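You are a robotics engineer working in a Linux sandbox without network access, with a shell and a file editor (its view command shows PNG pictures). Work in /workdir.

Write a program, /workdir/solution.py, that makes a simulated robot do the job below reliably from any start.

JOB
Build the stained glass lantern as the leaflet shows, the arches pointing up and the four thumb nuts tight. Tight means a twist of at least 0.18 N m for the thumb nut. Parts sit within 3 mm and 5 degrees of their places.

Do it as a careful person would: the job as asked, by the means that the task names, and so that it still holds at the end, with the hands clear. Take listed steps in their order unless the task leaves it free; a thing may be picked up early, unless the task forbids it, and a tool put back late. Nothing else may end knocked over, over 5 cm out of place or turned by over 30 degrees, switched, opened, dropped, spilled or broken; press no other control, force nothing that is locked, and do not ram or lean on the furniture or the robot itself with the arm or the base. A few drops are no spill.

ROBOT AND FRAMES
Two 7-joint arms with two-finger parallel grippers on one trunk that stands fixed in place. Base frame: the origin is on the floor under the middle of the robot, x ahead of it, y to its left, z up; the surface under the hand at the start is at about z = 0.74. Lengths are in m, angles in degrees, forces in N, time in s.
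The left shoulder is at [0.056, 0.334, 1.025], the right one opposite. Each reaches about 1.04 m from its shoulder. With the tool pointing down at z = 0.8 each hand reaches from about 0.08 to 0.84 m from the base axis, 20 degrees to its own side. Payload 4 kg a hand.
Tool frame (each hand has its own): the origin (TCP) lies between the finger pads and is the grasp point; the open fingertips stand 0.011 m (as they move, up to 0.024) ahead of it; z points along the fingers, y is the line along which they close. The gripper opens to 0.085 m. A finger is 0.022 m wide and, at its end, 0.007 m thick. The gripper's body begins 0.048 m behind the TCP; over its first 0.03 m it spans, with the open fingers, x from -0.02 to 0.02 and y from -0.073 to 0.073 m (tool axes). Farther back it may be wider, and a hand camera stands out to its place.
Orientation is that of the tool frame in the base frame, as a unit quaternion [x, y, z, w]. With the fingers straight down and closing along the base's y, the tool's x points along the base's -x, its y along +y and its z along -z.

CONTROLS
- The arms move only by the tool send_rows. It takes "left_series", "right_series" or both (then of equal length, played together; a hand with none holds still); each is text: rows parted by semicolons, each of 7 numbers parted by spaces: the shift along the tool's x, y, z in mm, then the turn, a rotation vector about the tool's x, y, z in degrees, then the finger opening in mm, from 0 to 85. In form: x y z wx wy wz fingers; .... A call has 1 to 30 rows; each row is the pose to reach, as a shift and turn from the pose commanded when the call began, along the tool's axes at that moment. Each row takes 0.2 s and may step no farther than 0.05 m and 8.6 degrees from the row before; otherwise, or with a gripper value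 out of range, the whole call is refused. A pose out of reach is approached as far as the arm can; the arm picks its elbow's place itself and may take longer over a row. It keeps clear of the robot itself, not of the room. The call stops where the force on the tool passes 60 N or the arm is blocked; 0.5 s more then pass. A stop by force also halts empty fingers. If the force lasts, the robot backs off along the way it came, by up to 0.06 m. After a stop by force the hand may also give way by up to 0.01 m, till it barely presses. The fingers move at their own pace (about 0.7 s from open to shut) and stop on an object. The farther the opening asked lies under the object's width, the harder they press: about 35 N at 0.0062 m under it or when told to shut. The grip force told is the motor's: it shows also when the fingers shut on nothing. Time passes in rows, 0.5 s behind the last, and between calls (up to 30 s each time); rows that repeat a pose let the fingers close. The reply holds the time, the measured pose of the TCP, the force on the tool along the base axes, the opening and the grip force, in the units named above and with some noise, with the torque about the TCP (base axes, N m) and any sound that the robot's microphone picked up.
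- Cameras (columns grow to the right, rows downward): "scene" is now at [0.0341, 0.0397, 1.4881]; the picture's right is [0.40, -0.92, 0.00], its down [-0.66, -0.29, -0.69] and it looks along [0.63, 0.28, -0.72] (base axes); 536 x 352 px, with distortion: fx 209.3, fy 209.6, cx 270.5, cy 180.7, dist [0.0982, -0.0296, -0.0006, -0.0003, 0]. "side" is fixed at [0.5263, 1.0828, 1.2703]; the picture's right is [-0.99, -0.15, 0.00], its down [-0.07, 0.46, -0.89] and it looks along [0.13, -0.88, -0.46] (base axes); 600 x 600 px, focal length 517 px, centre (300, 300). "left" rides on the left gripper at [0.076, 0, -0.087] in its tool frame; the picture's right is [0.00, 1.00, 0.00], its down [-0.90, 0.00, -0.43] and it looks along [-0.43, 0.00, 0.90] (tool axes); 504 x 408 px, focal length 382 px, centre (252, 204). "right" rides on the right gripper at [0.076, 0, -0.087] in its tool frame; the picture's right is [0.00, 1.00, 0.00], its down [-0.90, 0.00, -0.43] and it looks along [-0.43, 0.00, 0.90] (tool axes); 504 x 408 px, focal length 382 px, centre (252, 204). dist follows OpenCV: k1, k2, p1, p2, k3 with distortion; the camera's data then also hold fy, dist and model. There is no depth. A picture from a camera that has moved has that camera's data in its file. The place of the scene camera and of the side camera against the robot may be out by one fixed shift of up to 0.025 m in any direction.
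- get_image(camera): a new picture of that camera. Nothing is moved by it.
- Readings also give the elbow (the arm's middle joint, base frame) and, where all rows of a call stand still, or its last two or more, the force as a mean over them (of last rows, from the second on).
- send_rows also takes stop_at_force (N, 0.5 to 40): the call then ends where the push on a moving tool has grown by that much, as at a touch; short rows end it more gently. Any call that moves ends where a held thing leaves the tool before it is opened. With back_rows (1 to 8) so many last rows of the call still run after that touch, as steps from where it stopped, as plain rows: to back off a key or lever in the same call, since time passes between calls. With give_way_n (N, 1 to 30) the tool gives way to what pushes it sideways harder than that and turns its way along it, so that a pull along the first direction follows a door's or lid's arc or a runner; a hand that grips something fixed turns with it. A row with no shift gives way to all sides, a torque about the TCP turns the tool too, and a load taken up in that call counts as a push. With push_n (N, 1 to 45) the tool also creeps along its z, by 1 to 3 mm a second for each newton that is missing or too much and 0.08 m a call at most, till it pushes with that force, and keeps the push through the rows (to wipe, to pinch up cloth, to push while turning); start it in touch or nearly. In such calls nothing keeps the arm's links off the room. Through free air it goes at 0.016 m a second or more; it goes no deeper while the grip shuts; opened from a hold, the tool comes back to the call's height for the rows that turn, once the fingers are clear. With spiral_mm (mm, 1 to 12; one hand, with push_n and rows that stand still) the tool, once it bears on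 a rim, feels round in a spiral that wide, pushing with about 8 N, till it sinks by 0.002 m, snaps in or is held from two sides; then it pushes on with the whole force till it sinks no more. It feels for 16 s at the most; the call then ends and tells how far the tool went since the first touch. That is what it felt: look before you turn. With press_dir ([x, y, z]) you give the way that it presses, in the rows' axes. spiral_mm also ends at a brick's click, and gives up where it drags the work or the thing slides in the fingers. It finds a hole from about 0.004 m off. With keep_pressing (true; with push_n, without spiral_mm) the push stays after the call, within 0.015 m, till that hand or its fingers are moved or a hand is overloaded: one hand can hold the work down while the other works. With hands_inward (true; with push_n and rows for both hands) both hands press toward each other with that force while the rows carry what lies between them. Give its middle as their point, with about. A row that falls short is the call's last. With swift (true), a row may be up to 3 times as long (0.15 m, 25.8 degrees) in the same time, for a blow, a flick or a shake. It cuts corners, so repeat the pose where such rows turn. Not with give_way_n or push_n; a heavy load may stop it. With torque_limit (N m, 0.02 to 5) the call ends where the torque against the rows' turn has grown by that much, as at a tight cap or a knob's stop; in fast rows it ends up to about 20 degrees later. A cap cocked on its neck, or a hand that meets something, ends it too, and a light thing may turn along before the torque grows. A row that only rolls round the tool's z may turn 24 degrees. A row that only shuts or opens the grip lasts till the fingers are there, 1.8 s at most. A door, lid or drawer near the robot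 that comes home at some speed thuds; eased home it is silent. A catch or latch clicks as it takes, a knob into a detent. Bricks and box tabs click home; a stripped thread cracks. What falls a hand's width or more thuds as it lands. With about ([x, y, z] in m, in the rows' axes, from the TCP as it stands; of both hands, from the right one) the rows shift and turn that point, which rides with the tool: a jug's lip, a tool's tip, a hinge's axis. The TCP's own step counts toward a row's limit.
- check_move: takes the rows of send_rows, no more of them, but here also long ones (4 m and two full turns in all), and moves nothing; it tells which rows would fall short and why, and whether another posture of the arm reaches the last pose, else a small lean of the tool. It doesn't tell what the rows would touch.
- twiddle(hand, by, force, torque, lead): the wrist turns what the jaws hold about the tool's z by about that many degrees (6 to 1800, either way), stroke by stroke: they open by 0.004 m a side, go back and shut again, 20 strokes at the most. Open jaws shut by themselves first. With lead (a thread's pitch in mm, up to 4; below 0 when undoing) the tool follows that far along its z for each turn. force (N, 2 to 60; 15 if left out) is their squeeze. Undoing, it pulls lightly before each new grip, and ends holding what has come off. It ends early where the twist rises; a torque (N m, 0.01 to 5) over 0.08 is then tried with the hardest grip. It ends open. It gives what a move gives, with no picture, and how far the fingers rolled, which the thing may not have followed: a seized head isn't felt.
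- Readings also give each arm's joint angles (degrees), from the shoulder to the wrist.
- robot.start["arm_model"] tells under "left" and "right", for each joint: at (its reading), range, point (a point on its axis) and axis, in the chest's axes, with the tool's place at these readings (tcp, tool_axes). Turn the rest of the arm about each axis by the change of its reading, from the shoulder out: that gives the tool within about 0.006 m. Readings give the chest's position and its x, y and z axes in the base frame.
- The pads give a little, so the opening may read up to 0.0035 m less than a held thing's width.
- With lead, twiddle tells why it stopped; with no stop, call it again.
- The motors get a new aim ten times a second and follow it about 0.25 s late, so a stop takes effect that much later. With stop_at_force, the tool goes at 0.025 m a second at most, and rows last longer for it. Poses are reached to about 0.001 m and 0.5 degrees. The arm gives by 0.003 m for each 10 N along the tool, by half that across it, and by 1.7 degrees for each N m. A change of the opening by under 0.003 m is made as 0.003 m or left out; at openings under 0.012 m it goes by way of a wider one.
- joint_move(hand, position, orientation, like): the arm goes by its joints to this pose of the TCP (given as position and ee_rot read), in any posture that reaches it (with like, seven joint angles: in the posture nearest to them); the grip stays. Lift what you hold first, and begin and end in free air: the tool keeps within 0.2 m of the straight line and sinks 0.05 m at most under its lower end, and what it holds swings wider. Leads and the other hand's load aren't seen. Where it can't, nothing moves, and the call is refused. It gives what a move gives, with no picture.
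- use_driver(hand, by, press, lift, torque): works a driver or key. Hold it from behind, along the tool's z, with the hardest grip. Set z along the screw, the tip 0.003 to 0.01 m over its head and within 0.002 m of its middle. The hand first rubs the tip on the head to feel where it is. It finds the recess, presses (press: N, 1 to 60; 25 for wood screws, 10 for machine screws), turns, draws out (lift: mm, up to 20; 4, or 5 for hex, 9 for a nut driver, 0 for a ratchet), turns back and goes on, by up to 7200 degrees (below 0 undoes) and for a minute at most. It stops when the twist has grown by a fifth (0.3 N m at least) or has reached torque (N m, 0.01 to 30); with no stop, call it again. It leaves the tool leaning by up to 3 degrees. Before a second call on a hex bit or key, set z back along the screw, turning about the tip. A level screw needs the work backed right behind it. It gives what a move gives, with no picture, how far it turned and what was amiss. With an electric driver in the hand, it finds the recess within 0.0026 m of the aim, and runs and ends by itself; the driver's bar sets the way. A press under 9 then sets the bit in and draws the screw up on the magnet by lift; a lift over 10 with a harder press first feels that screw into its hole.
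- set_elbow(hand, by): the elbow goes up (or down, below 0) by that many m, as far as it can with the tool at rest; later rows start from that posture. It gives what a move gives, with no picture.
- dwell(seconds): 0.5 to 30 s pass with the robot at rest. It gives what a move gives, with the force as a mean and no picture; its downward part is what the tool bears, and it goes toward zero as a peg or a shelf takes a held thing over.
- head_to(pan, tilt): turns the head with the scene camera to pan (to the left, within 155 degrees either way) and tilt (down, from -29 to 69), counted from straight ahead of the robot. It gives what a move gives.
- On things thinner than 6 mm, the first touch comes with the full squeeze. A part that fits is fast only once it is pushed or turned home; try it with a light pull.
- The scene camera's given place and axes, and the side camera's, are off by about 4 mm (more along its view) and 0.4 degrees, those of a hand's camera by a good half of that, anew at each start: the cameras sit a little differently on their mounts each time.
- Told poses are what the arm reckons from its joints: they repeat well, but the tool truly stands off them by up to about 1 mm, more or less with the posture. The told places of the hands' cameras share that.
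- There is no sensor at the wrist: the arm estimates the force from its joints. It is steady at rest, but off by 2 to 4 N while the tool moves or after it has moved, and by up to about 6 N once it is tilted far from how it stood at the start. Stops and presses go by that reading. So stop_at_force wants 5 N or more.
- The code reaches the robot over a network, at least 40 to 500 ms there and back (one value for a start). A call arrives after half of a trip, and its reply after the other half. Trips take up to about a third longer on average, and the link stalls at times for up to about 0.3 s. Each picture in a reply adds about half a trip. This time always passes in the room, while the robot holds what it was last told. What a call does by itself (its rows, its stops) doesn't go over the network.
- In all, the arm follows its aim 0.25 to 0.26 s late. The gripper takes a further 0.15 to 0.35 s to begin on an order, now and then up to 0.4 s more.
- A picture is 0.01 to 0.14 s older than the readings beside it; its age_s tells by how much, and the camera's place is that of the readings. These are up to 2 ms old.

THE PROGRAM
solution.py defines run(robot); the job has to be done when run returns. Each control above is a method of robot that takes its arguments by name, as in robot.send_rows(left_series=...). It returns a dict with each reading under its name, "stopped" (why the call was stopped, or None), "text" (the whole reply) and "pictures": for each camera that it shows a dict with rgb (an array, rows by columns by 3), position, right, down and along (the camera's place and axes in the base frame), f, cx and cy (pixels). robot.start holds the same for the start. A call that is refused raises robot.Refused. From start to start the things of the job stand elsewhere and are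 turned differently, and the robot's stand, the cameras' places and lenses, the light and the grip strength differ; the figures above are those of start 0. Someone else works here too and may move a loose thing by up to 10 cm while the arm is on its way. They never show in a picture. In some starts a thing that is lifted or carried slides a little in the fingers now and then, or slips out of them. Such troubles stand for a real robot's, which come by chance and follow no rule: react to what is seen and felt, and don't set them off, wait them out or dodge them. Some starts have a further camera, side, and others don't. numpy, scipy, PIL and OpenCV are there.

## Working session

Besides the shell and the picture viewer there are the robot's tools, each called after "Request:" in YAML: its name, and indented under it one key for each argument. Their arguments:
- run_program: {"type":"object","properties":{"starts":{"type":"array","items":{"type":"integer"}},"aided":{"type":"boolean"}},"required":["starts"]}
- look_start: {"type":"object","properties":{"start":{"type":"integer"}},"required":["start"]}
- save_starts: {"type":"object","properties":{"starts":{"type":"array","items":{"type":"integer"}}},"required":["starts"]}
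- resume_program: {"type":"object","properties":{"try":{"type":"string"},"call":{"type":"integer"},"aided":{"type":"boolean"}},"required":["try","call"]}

Start 0 reads:
time: 0.0
left_position: [0.4597, 0.2892, 1.0503]
left_ee_rot: [0.0, 1.0, 0.0, 0.001]
left_force: [0.0, 0.0, 0.0]
left_wrist_torque: [0.0, 0.0, 0.0]
left_finger_gap: 0.0851
left_gripper_force: 0.1
left_joint angles: [-40.7, 28.3, -72.1, 89.0, 27.1, 82.4, 147.0]
left_elbow: [0.201, 0.464, 1.398]
right_position: [0.4434, -0.1226, 1.0888]
right_ee_rot: [0.0, 1.0, -0.001, 0.001]
right_force: [0.0, 0.0, 0.0]
right_wrist_torque: [0.0, 0.0, 0.0]
right_finger_gap: 0.0851
right_gripper_force: 0.0
right_joint angles: [7.4, 19.7, -30.9, 77.5, 10.1, 85.5, 142.5]
right_elbow: [0.1981, -0.3181, 1.4221]
chest position: [-0.0, -0.0001, 1.0247]
chest axes: [[1.0, -0.0002, 0.0], [0.0002, 1.0, 0.0], [0.0, 0.0, 1.0]]
head pan, tilt: [23.8, 46.2]
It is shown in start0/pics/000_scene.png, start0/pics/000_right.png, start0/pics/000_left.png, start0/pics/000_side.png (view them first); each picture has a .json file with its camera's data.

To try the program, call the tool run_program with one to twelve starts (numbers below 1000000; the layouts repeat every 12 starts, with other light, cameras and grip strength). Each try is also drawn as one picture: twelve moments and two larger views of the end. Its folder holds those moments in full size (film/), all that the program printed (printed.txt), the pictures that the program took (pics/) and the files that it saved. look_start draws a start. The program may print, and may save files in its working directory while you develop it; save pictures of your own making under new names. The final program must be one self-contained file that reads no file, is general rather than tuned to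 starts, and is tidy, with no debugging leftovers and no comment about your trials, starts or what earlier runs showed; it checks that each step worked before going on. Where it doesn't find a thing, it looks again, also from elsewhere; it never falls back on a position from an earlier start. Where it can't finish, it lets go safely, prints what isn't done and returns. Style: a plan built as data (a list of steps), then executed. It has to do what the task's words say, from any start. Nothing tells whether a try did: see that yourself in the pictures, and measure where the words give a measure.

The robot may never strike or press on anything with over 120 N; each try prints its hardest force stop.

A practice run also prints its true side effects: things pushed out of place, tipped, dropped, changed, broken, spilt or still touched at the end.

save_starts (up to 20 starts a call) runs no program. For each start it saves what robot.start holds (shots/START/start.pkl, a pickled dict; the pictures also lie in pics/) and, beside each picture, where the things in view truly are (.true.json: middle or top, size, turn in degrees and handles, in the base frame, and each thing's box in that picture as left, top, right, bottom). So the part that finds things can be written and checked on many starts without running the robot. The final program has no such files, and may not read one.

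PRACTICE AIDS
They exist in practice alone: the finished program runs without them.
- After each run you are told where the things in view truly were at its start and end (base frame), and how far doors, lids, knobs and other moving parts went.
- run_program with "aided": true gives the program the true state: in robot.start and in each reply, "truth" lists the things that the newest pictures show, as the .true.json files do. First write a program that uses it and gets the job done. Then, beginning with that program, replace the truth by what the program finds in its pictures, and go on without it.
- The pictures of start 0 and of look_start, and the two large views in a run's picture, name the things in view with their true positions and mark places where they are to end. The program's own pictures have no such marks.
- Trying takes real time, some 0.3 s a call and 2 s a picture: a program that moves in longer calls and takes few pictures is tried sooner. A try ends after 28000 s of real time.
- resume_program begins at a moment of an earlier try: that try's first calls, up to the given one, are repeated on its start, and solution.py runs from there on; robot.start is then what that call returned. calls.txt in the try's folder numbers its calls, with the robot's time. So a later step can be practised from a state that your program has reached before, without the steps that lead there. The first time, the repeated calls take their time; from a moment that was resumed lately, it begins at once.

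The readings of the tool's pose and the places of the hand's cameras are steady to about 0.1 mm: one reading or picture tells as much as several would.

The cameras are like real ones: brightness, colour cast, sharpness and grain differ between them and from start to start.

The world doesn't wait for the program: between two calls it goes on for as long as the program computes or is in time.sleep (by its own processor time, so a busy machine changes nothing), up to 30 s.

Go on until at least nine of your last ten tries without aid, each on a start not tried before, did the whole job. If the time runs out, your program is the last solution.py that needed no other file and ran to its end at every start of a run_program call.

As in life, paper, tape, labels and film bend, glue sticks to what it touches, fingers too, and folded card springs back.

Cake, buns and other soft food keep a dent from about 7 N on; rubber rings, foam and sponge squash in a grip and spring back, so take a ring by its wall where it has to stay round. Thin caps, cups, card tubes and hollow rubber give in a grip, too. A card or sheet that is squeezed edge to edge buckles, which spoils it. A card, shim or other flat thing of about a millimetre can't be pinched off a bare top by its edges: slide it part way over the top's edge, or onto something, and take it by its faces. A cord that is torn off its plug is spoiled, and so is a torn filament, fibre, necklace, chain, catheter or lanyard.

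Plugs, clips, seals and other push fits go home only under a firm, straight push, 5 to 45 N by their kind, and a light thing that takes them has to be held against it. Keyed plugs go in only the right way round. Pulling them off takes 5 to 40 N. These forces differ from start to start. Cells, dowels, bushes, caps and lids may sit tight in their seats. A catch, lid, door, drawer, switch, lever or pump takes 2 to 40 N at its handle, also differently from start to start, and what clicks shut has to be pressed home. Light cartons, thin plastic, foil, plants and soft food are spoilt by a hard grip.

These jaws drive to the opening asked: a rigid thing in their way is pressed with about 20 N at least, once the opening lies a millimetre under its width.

```bash
cd /workdir; ls -laR . | head -50; nproc; free -g; python3 -c "import cv2, scipy, numpy; print(cv2.__version__, scipy.__version__, numpy.__version__)"; python3 --version
```

```text
.:
total 16
drwxr-xr-x  4 agent agent 4096 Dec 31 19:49 .
drwxr-xr-x 22 root  root  4096 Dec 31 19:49 ..
drwxr-xr-x  2 agent agent 4096 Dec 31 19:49 pics
drwxr-xr-x  3 agent agent 4096 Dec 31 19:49 start0

./pics:
total 8
drwxr-xr-x 2 agent agent 4096 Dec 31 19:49 .
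drwxr-xr-x 4 agent agent 4096 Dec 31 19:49 ..

./start0:
total 12
drwxr-xr-x 3 agent agent 4096 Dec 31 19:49 .
drwxr-xr-x 4 agent agent 4096 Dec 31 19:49 ..
drwxr-xr-x 2 agent agent 4096 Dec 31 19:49 pics

./start0/pics:
total 1296
drwxr-xr-x 2 agent agent   4096 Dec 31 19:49 .
drwxr-xr-x 3 agent agent   4096 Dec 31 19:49 ..
-rw-r--r-- 1 agent agent    196 Jan  1  1970 000_left.json
-rw-r--r-- 1 agent agent 278310 Jan  1  1970 000_left.png
-rw-r--r-- 1 agent agent    197 Jan  1  1970 000_right.json
-rw-r--r-- 1 agent agent 292047 Jan  1  1970 000_right.png
-rw-r--r-- 1 agent agent    277 Jan  1  1970 000_scene.json
-rw-r--r-- 1 agent agent 283469 Jan  1  1970 000_scene.png
-rw-r--r-- 1 agent agent    197 Jan  1  1970 000_side.json
-rw-r--r-- 1 agent agent 441360 Jan  1  1970 000_side.png
2
               total        used        free      shared  buff/cache   available
Mem:               3           0           3           0           0           3
Swap:              0           0           0
4.12.0 1.16.1 2.3.5
Python 3.13.15
```

View /workdir/start0/pics/000_scene.png

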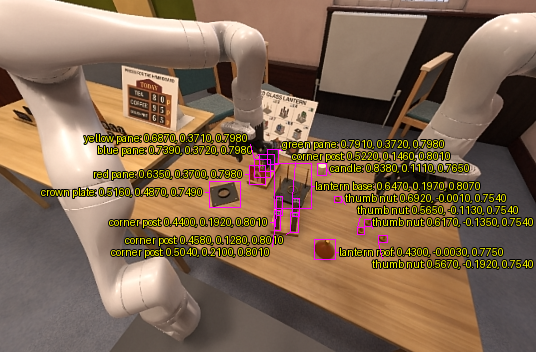

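View /workdir/start0/pics/000_right.png

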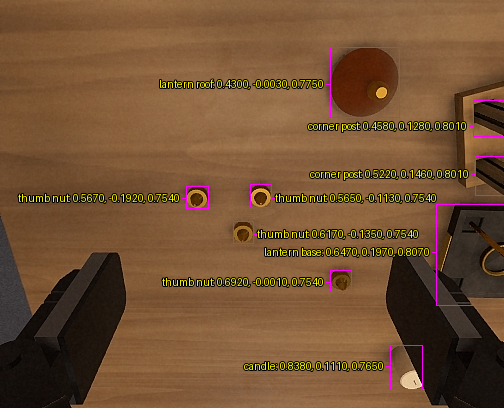

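View /workdir/start0/pics/000_left.png

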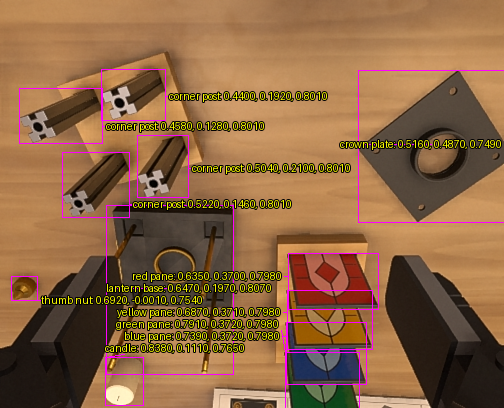

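View /workdir/start0/pics/000_side.png

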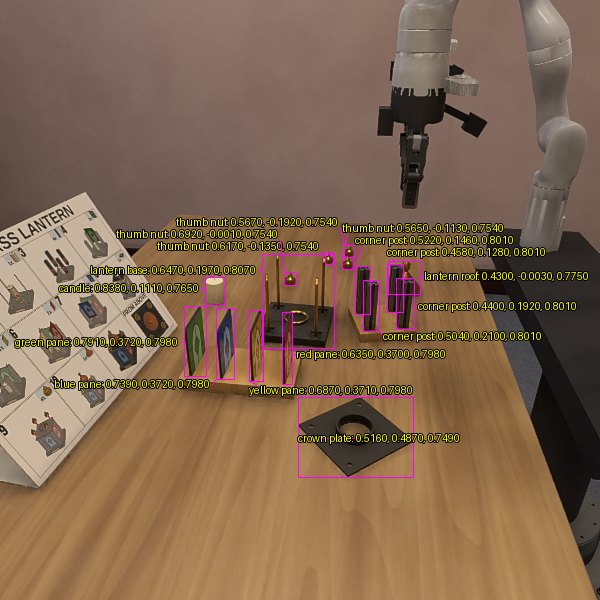

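Request:
save_starts:
  starts: [0,1,2,3,4,5,6,7,8,9,10,11]

```text
shots/0: start.pkl, pics/000_scene.true.json, pics/000_right.true.json, pics/000_left.true.json, pics/000_side.true.json
shots/1: start.pkl, pics/000_scene.true.json, pics/000_right.true.json, pics/000_left.true.json, pics/000_side.true.json
shots/2: start.pkl, pics/000_scene.true.json, pics/000_right.true.json, pics/000_left.true.json, pics/000_side.true.json
shots/3: start.pkl, pics/000_scene.true.json, pics/000_right.true.json, pics/000_left.true.json, pics/000_side.true.json
shots/4: start.pkl, pics/000_scene.true.json, pics/000_right.true.json, pics/000_left.true.json, pics/000_side.true.json
shots/5: start.pkl, pics/000_scene.true.json, pics/000_right.true.json, pics/000_left.true.json, pics/000_side.true.json
shots/6: start.pkl, pics/000_scene.true.json, pics/000_right.true.json, pics/000_left.true.json, pics/000_side.true.json
shots/7: start.pkl, pics/000_scene.true.json, pics/000_right.true.json, pics/000_left.true.json, pics/000_side.true.json
shots/8: start.pkl, pics/000_scene.true.json, pics/000_right.true.json, pics/000_left.true.json, pics/000_side.true.json
shots/9: start.pkl, pics/000_scene.true.json, pics/000_right.true.json, pics/000_left.true.json, pics/000_side.true.json
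shots/10: start.pkl, pics/000_scene.true.json, pics/000_right.true.json, pics/000_left.true.json, pics/000_side.true.json
shots/11: start.pkl, pics/000_scene.true.json, pics/000_right.true.json, pics/000_left.true.json, pics/000_side.true.json
```

```bash
cd /workdir; cat start0/pics/*.json; ls -R shots | head -40
```

```text
{"position": [0.3842, 0.2902, 1.1374], "right": [-0.0012, 1.0, -0.0005], "down": [0.9029, 0.0013, 0.4299], "along": [0.4299, 0.0001, -0.9029], "f": 382.3, "cx": 252.0, "cy": 204.0, "age_s": 0.098}{"position": [0.3672, -0.1231, 1.1764], "right": [-0.0008, 1.0, -0.0014], "down": [0.9027, 0.0013, 0.4303], "along": [0.4303, -0.001, -0.9027], "f": 382.3, "cx": 252.0, "cy": 204.0, "age_s": 0.118}{"position": [0.0341, 0.0397, 1.4881], "right": [0.4031, -0.9152, 0.0], "down": [-0.661, -0.2911, -0.6916], "along": [0.6329, 0.2787, -0.7223], "f": 209.3, "cx": 270.5, "cy": 180.7, "fy": 209.6, "dist": [0.0982, -0.0296, -0.0006, -0.0003, 0], "model": "radial", "age_s": 0.096}{"position": [0.5263, 1.0828, 1.2703], "right": [-0.989, -0.1478, 0.0], "down": [-0.0687, 0.4594, -0.8855], "along": [0.1309, -0.8758, -0.4645], "f": 516.6, "cx": 300.0, "cy": 300.0, "age_s": 0.12}shots:
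0
1
10
11
2
3
4
5
6
7
8
9

shots/0:
pics
start.pkl

shots/0/pics:
000_left.json
000_left.png
000_left.true.json
000_right.json
000_right.png
000_right.true.json
000_scene.json
000_scene.png
000_scene.true.json
000_side.json
000_side.png
000_side.true.json

shots/1:
pics
start.pkl

shots/1/pics:
000_left.json
000_left.png
000_left.true.json
```

```bash
cd /workdir; cat shots/0/pics/000_scene.true.json; echo; python3 -c "
import pickle
d=pickle.load(open('shots/0/start.pkl','rb'))
for k,v in d.items():
    if k=='pictures':
        for c,p in v.items(): print(c,{a:(b if a!='rgb' else b.shape) for a,b in p.items()})
    else: print(k,':',v)
"; ls shots/*/pics/*side.png
```

```text
{"time_s": 0.0, "things": [{"name": "lantern base", "centre": [0.647, 0.197, 0.807], "size": [0.134, 0.135, 0.135], "yaw": -2.0, "tilt": 0, "foot_top_z": [0.74, 0.875], "box": [274, 163, 311, 208]}, {"name": "corner post", "centre": [0.44, 0.192, 0.801], "size": [0.02, 0.02, 0.11], "yaw": -74.0, "tilt": 0, "foot_top_z": [0.746, 0.856], "box": [274, 210, 280, 230]}, {"name": "corner post", "centre": [0.458, 0.128, 0.801], "size": [0.02, 0.02, 0.11], "yaw": -74.0, "tilt": 0, "foot_top_z": [0.746, 0.856], "box": [290, 212, 298, 232]}, {"name": "corner post", "centre": [0.504, 0.21, 0.801], "size": [0.02, 0.02, 0.11], "yaw": -74.0, "tilt": 0, "foot_top_z": [0.746, 0.856], "box": [276, 196, 282, 215]}, {"name": "corner post", "centre": [0.522, 0.146, 0.801], "size": [0.02, 0.02, 0.11], "yaw": -74.0, "tilt": 0, "foot_top_z": [0.746, 0.856], "box": [292, 198, 299, 216]}, {"name": "candle", "centre": [0.838, 0.111, 0.765], "size": [0.038, 0.038, 0.05], "yaw": -135.0, "tilt": 0, "foot_top_z": [0.74, 0.79], "box": [317, 163, 326, 175]}, {"name": "blue pane", "centre": [0.739, 0.372, 0.798], "size": [0.079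, 0.004, 0.104], "yaw": -89.0, "tilt": 0, "foot_top_z": [0.746, 0.85], "box": [259, 154, 274, 171]}, {"name": "red pane", "centre": [0.635, 0.37, 0.798], "size": [0.079, 0.004, 0.104], "yaw": -89.0, "tilt": 0, "foot_top_z": [0.746, 0.85], "box": [249, 165, 265, 184]}, {"name": "green pane", "centre": [0.791, 0.372, 0.798], "size": [0.079, 0.004, 0.104], "yaw": -89.0, "tilt": 0, "foot_top_z": [0.746, 0.85], "box": [267, 149, 278, 164]}, {"name": "yellow pane", "centre": [0.687, 0.371, 0.798], "size": [0.079, 0.004, 0.104], "yaw": -89.0, "tilt": 0, "foot_top_z": [0.746, 0.85], "box": [254, 159, 270, 177]}, {"name": "crown plate", "centre": [0.516, 0.487, 0.749], "size": [0.12, 0.12, 0.018], "yaw": 42.0, "tilt": 0, "foot_top_z": [0.74, 0.758], "box": [209, 181, 240, 207]}, {"name": "lantern roof", "centre": [0.43, -0.003, 0.775], "size": [0.072, 0.072, 0.071], "yaw": 76.0, "tilt": 0, "foot_top_z": [0.74, 0.811], "box": [314, 239, 335, 259]}, {"name": "thumb nut", "centre": [0.617, -0.135, 0.754], "size": [0.026, 0.026, 0.029], "yaw": -166.0, "tilt": 0, "foot_top_z": [0.74, 0.769], "box": [364, 219, 371, 226]}, {"name": "thumb nut", "centre": [0.692, -0.001, 0.754], "size": [0.026, 0.026, 0.029], "yaw": -74.0, "tilt": 0, "foot_top_z": [0.74, 0.769], "box": [334, 196, 341, 202]}, {"name": "thumb nut", "centre": [0.565, -0.113, 0.754], "size": [0.026, 0.026, 0.029], "yaw": 105.0, "tilt": 0, "foot_top_z": [0.74, 0.769], "box": [357, 227, 364, 234]}, {"name": "thumb nut", "centre": [0.567, -0.192, 0.754], "size": [0.026, 0.026, 0.029], "yaw": -144.0, "tilt": 0, "foot_top_z": [0.74, 0.769], "box": [378, 235, 387, 242]}]}
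stopped : None
text : time: 0.0
left_position: [0.4597, 0.2892, 1.0503]
left_ee_rot: [0.0, 1.0, 0.0, 0.001]
left_force: [0.0, 0.0, 0.0]
left_wrist_torque: [0.0, 0.0, 0.0]
left_finger_gap: 0.0851
left_gripper_force: 0.1
left_joint angles: [-40.7, 28.3, -72.1, 89.0, 27.1, 82.4, 147.0]
left_elbow: [0.201, 0.464, 1.398]
right_position: [0.4434, -0.1226, 1.0888]
right_ee_rot: [0.0, 1.0, -0.001, 0.001]
right_force: [0.0, 0.0, 0.0]
right_wrist_torque: [0.0, 0.0, 0.0]
right_finger_gap: 0.0851
right_gripper_force: 0.0
right_joint angles: [7.4, 19.7, -30.9, 77.5, 10.1, 85.5, 142.5]
right_elbow: [0.1981, -0.3181, 1.4221]
chest position: [-0.0, -0.0001, 1.0247]
chest axes: [[1.0, -0.0002, 0.0], [0.0002, 1.0, 0.0], [0.0, 0.0, 1.0]]
head pan, tilt: [23.8, 46.2]
time : 0.0
left_position : [0.4597, 0.2892, 1.0503]
left_ee_rot : [0.0, 1.0, 0.0, 0.001]
left_force : [0.0, 0.0, 0.0]
left_wrist_torque : [0.0, 0.0, 0.0]
left_finger_gap : 0.0851
left_gripper_force : 0.1
left_joint angles : [-40.7, 28.3, -72.1, 89.0, 27.1, 82.4, 147.0]
left_elbow : [0.201, 0.464, 1.398]
right_position : [0.4434, -0.1226, 1.0888]
right_ee_rot : [0.0, 1.0, -0.001, 0.001]
right_force : [0.0, 0.0, 0.0]
right_wrist_torque : [0.0, 0.0, 0.0]
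right_finger_gap : 0.0851
right_gripper_force : 0.0
right_joint angles : [7.4, 19.7, -30.9, 77.5, 10.1, 85.5, 142.5]
right_elbow : [0.1981, -0.3181, 1.4221]
chest position : [-0.0, -0.0001, 1.0247]
chest axes : [[1.0, -0.0002, 0.0], [0.0002, 1.0, 0.0], [0.0, 0.0, 1.0]]
head pan, tilt : [23.8, 46.2]
scene {'position': array([0.0341, 0.0397, 1.4881]), 'right': array([ 0.4031, -0.9152,  0.    ]), 'down': array([-0.661 , -0.2911, -0.6916]), 'along': array([ 0.6329,  0.2787, -0.7223]), 'f': 209.3, 'cx': 270.5, 'cy': 180.7, 'fy': 209.6, 'dist': array([ 0.0982, -0.0296, -0.0006, -0.0003,  0.    ]), 'model': 'radial', 'age_s': 0.096, 'rgb': (352, 536, 3)}
right {'position': array([ 0.3672, -0.1231,  1.1764]), 'right': array([-8.0e-04,  1.0e+00, -1.4e-03]), 'down': array([0.9027, 0.0013, 0.4303]), 'along': array([ 0.4303, -0.001 , -0.9027]), 'f': 382.3, 'cx': 252.0, 'cy': 204.0, 'age_s': 0.118, 'rgb': (408, 504, 3)}
left {'position': array([0.3842, 0.2902, 1.1374]), 'right': array([-1.2e-03,  1.0e+00, -5.0e-04]), 'down': array([0.9029, 0.0013, 0.4299]), 'along': array([ 4.299e-01,  1.000e-04, -9.029e-01]), 'f': 382.3, 'cx': 252.0, 'cy': 204.0, 'age_s': 0.098, 'rgb': (408, 504, 3)}
side {'position': array([0.5263, 1.0828, 1.2703]), 'right': array([-0.989 , -0.1478,  0.    ]), 'down': array([-0.0687,  0.4594, -0.8855]), 'along': array([ 0.1309, -0.8758, -0.4645]), 'f': 516.6, 'cx': 300.0, 'cy': 300.0, 'age_s': 0.12, 'rgb': (600, 600, 3)}
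arm_model : {'left': {'at': [-40.7, 28.34, -72.09, 89.02, 27.12, 82.41, 146.97], 'range': [[-175.0, 175.0], [-126.0, 126.0], [-175.0, 175.0], [2.0, 145.0], [-175.0, 175.0], [-117.0, 117.0], [-175.0, 175.0]], 'point': [[0.06, 0.33, -0.1284], [0.0565, 0.3341, 0.0], [0.1281, 0.404, 0.1852], [0.201, 0.4642, 0.3732], [0.3716, 0.3468, 0.3488], [0.4596, 0.2895, 0.3349], [0.4597, 0.2893, 0.1675]], 'axis': [[0.0, 0.0, -1.0], [-0.6521, 0.7581, 0.0], [0.3599, 0.3096, 0.8801], [0.4344, 0.7793, -0.4517], [0.8317, -0.5395, -0.131], [0.5442, 0.8389, 0.0002], [0.001, -0.0005, -1.0]], 'slides': [False, False, False, False, False, False, False], 'tcp': [0.4598, 0.2892, 0.0254], 'tool_axes': [[-1.0, -0.0011, -0.001], [-0.0011, 1.0, -0.0005], [0.001, -0.0005, -1.0]]}, 'right': {'at': [7.38, 19.71, -30.85, 77.5, 10.1, 85.48, 142.52], 'range': [[-175.0, 175.0], [-126.0, 126.0], [-175.0, 175.0], [2.0, 145.0], [-175.0, 175.0], [-117.0, 117.0], [-175.0, 175.0]], 'point': [[0.06, -0.33, -0.1284], [0.0607, -0.3353, 0.0], [0.1319, -0.3325, 0.1981], [0.1985, -0.3184, 0.3972], [0.3595, -0.1868, 0.3818], [0.4432, -0.1224, 0.3735], [0.4433, -0.1225, 0.206]], 'axis': [[0.0, 0.0, 1.0], [-0.1284, 0.9917, 0.0], [-0.3345, -0.0433, -0.9414], [-0.589, 0.7894, 0.173], [-0.7906, -0.6072, 0.079], [-0.6092, 0.793, -0.0018], [-0.001, 0.0015, 1.0]], 'slides': [False, False, False, False, False, False, False], 'tcp': [0.4434, -0.1227, 0.064], 'tool_axes': [[-1.0, -0.0008, -0.001], [-0.0008, 1.0, -0.0015], [0.001, -0.0015, -1.0]]}}
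shots/0/pics/000_side.png
shots/1/pics/000_side.png
shots/10/pics/000_side.png
shots/11/pics/000_side.png
shots/2/pics/000_side.png
shots/3/pics/000_side.png
shots/4/pics/000_side.png
shots/5/pics/000_side.png
shots/6/pics/000_side.png
shots/7/pics/000_side.png
shots/8/pics/000_side.png
shots/9/pics/000_side.png
```

```bash
cd /workdir; mkdir -p v; python3 -c "
import cv2,numpy as np
ims=[cv2.imread(f'shots/{i}/pics/000_scene.png') for i in range(12)]
print([i.shape for i in ims])
ims=[cv2.resize(i,(536,352)) for i in ims]
cv2.imwrite('v/scenes.png',np.vstack([np.hstack(ims[r*3:r*3+3]) for r in range(4)]))
"
```

```text
[(352, 536, 3), (352, 536, 3), (352, 536, 3), (352, 536, 3), (352, 536, 3), (352, 536, 3), (352, 536, 3), (352, 536, 3), (352, 536, 3), (352, 536, 3), (352, 536, 3), (352, 536, 3)]
```

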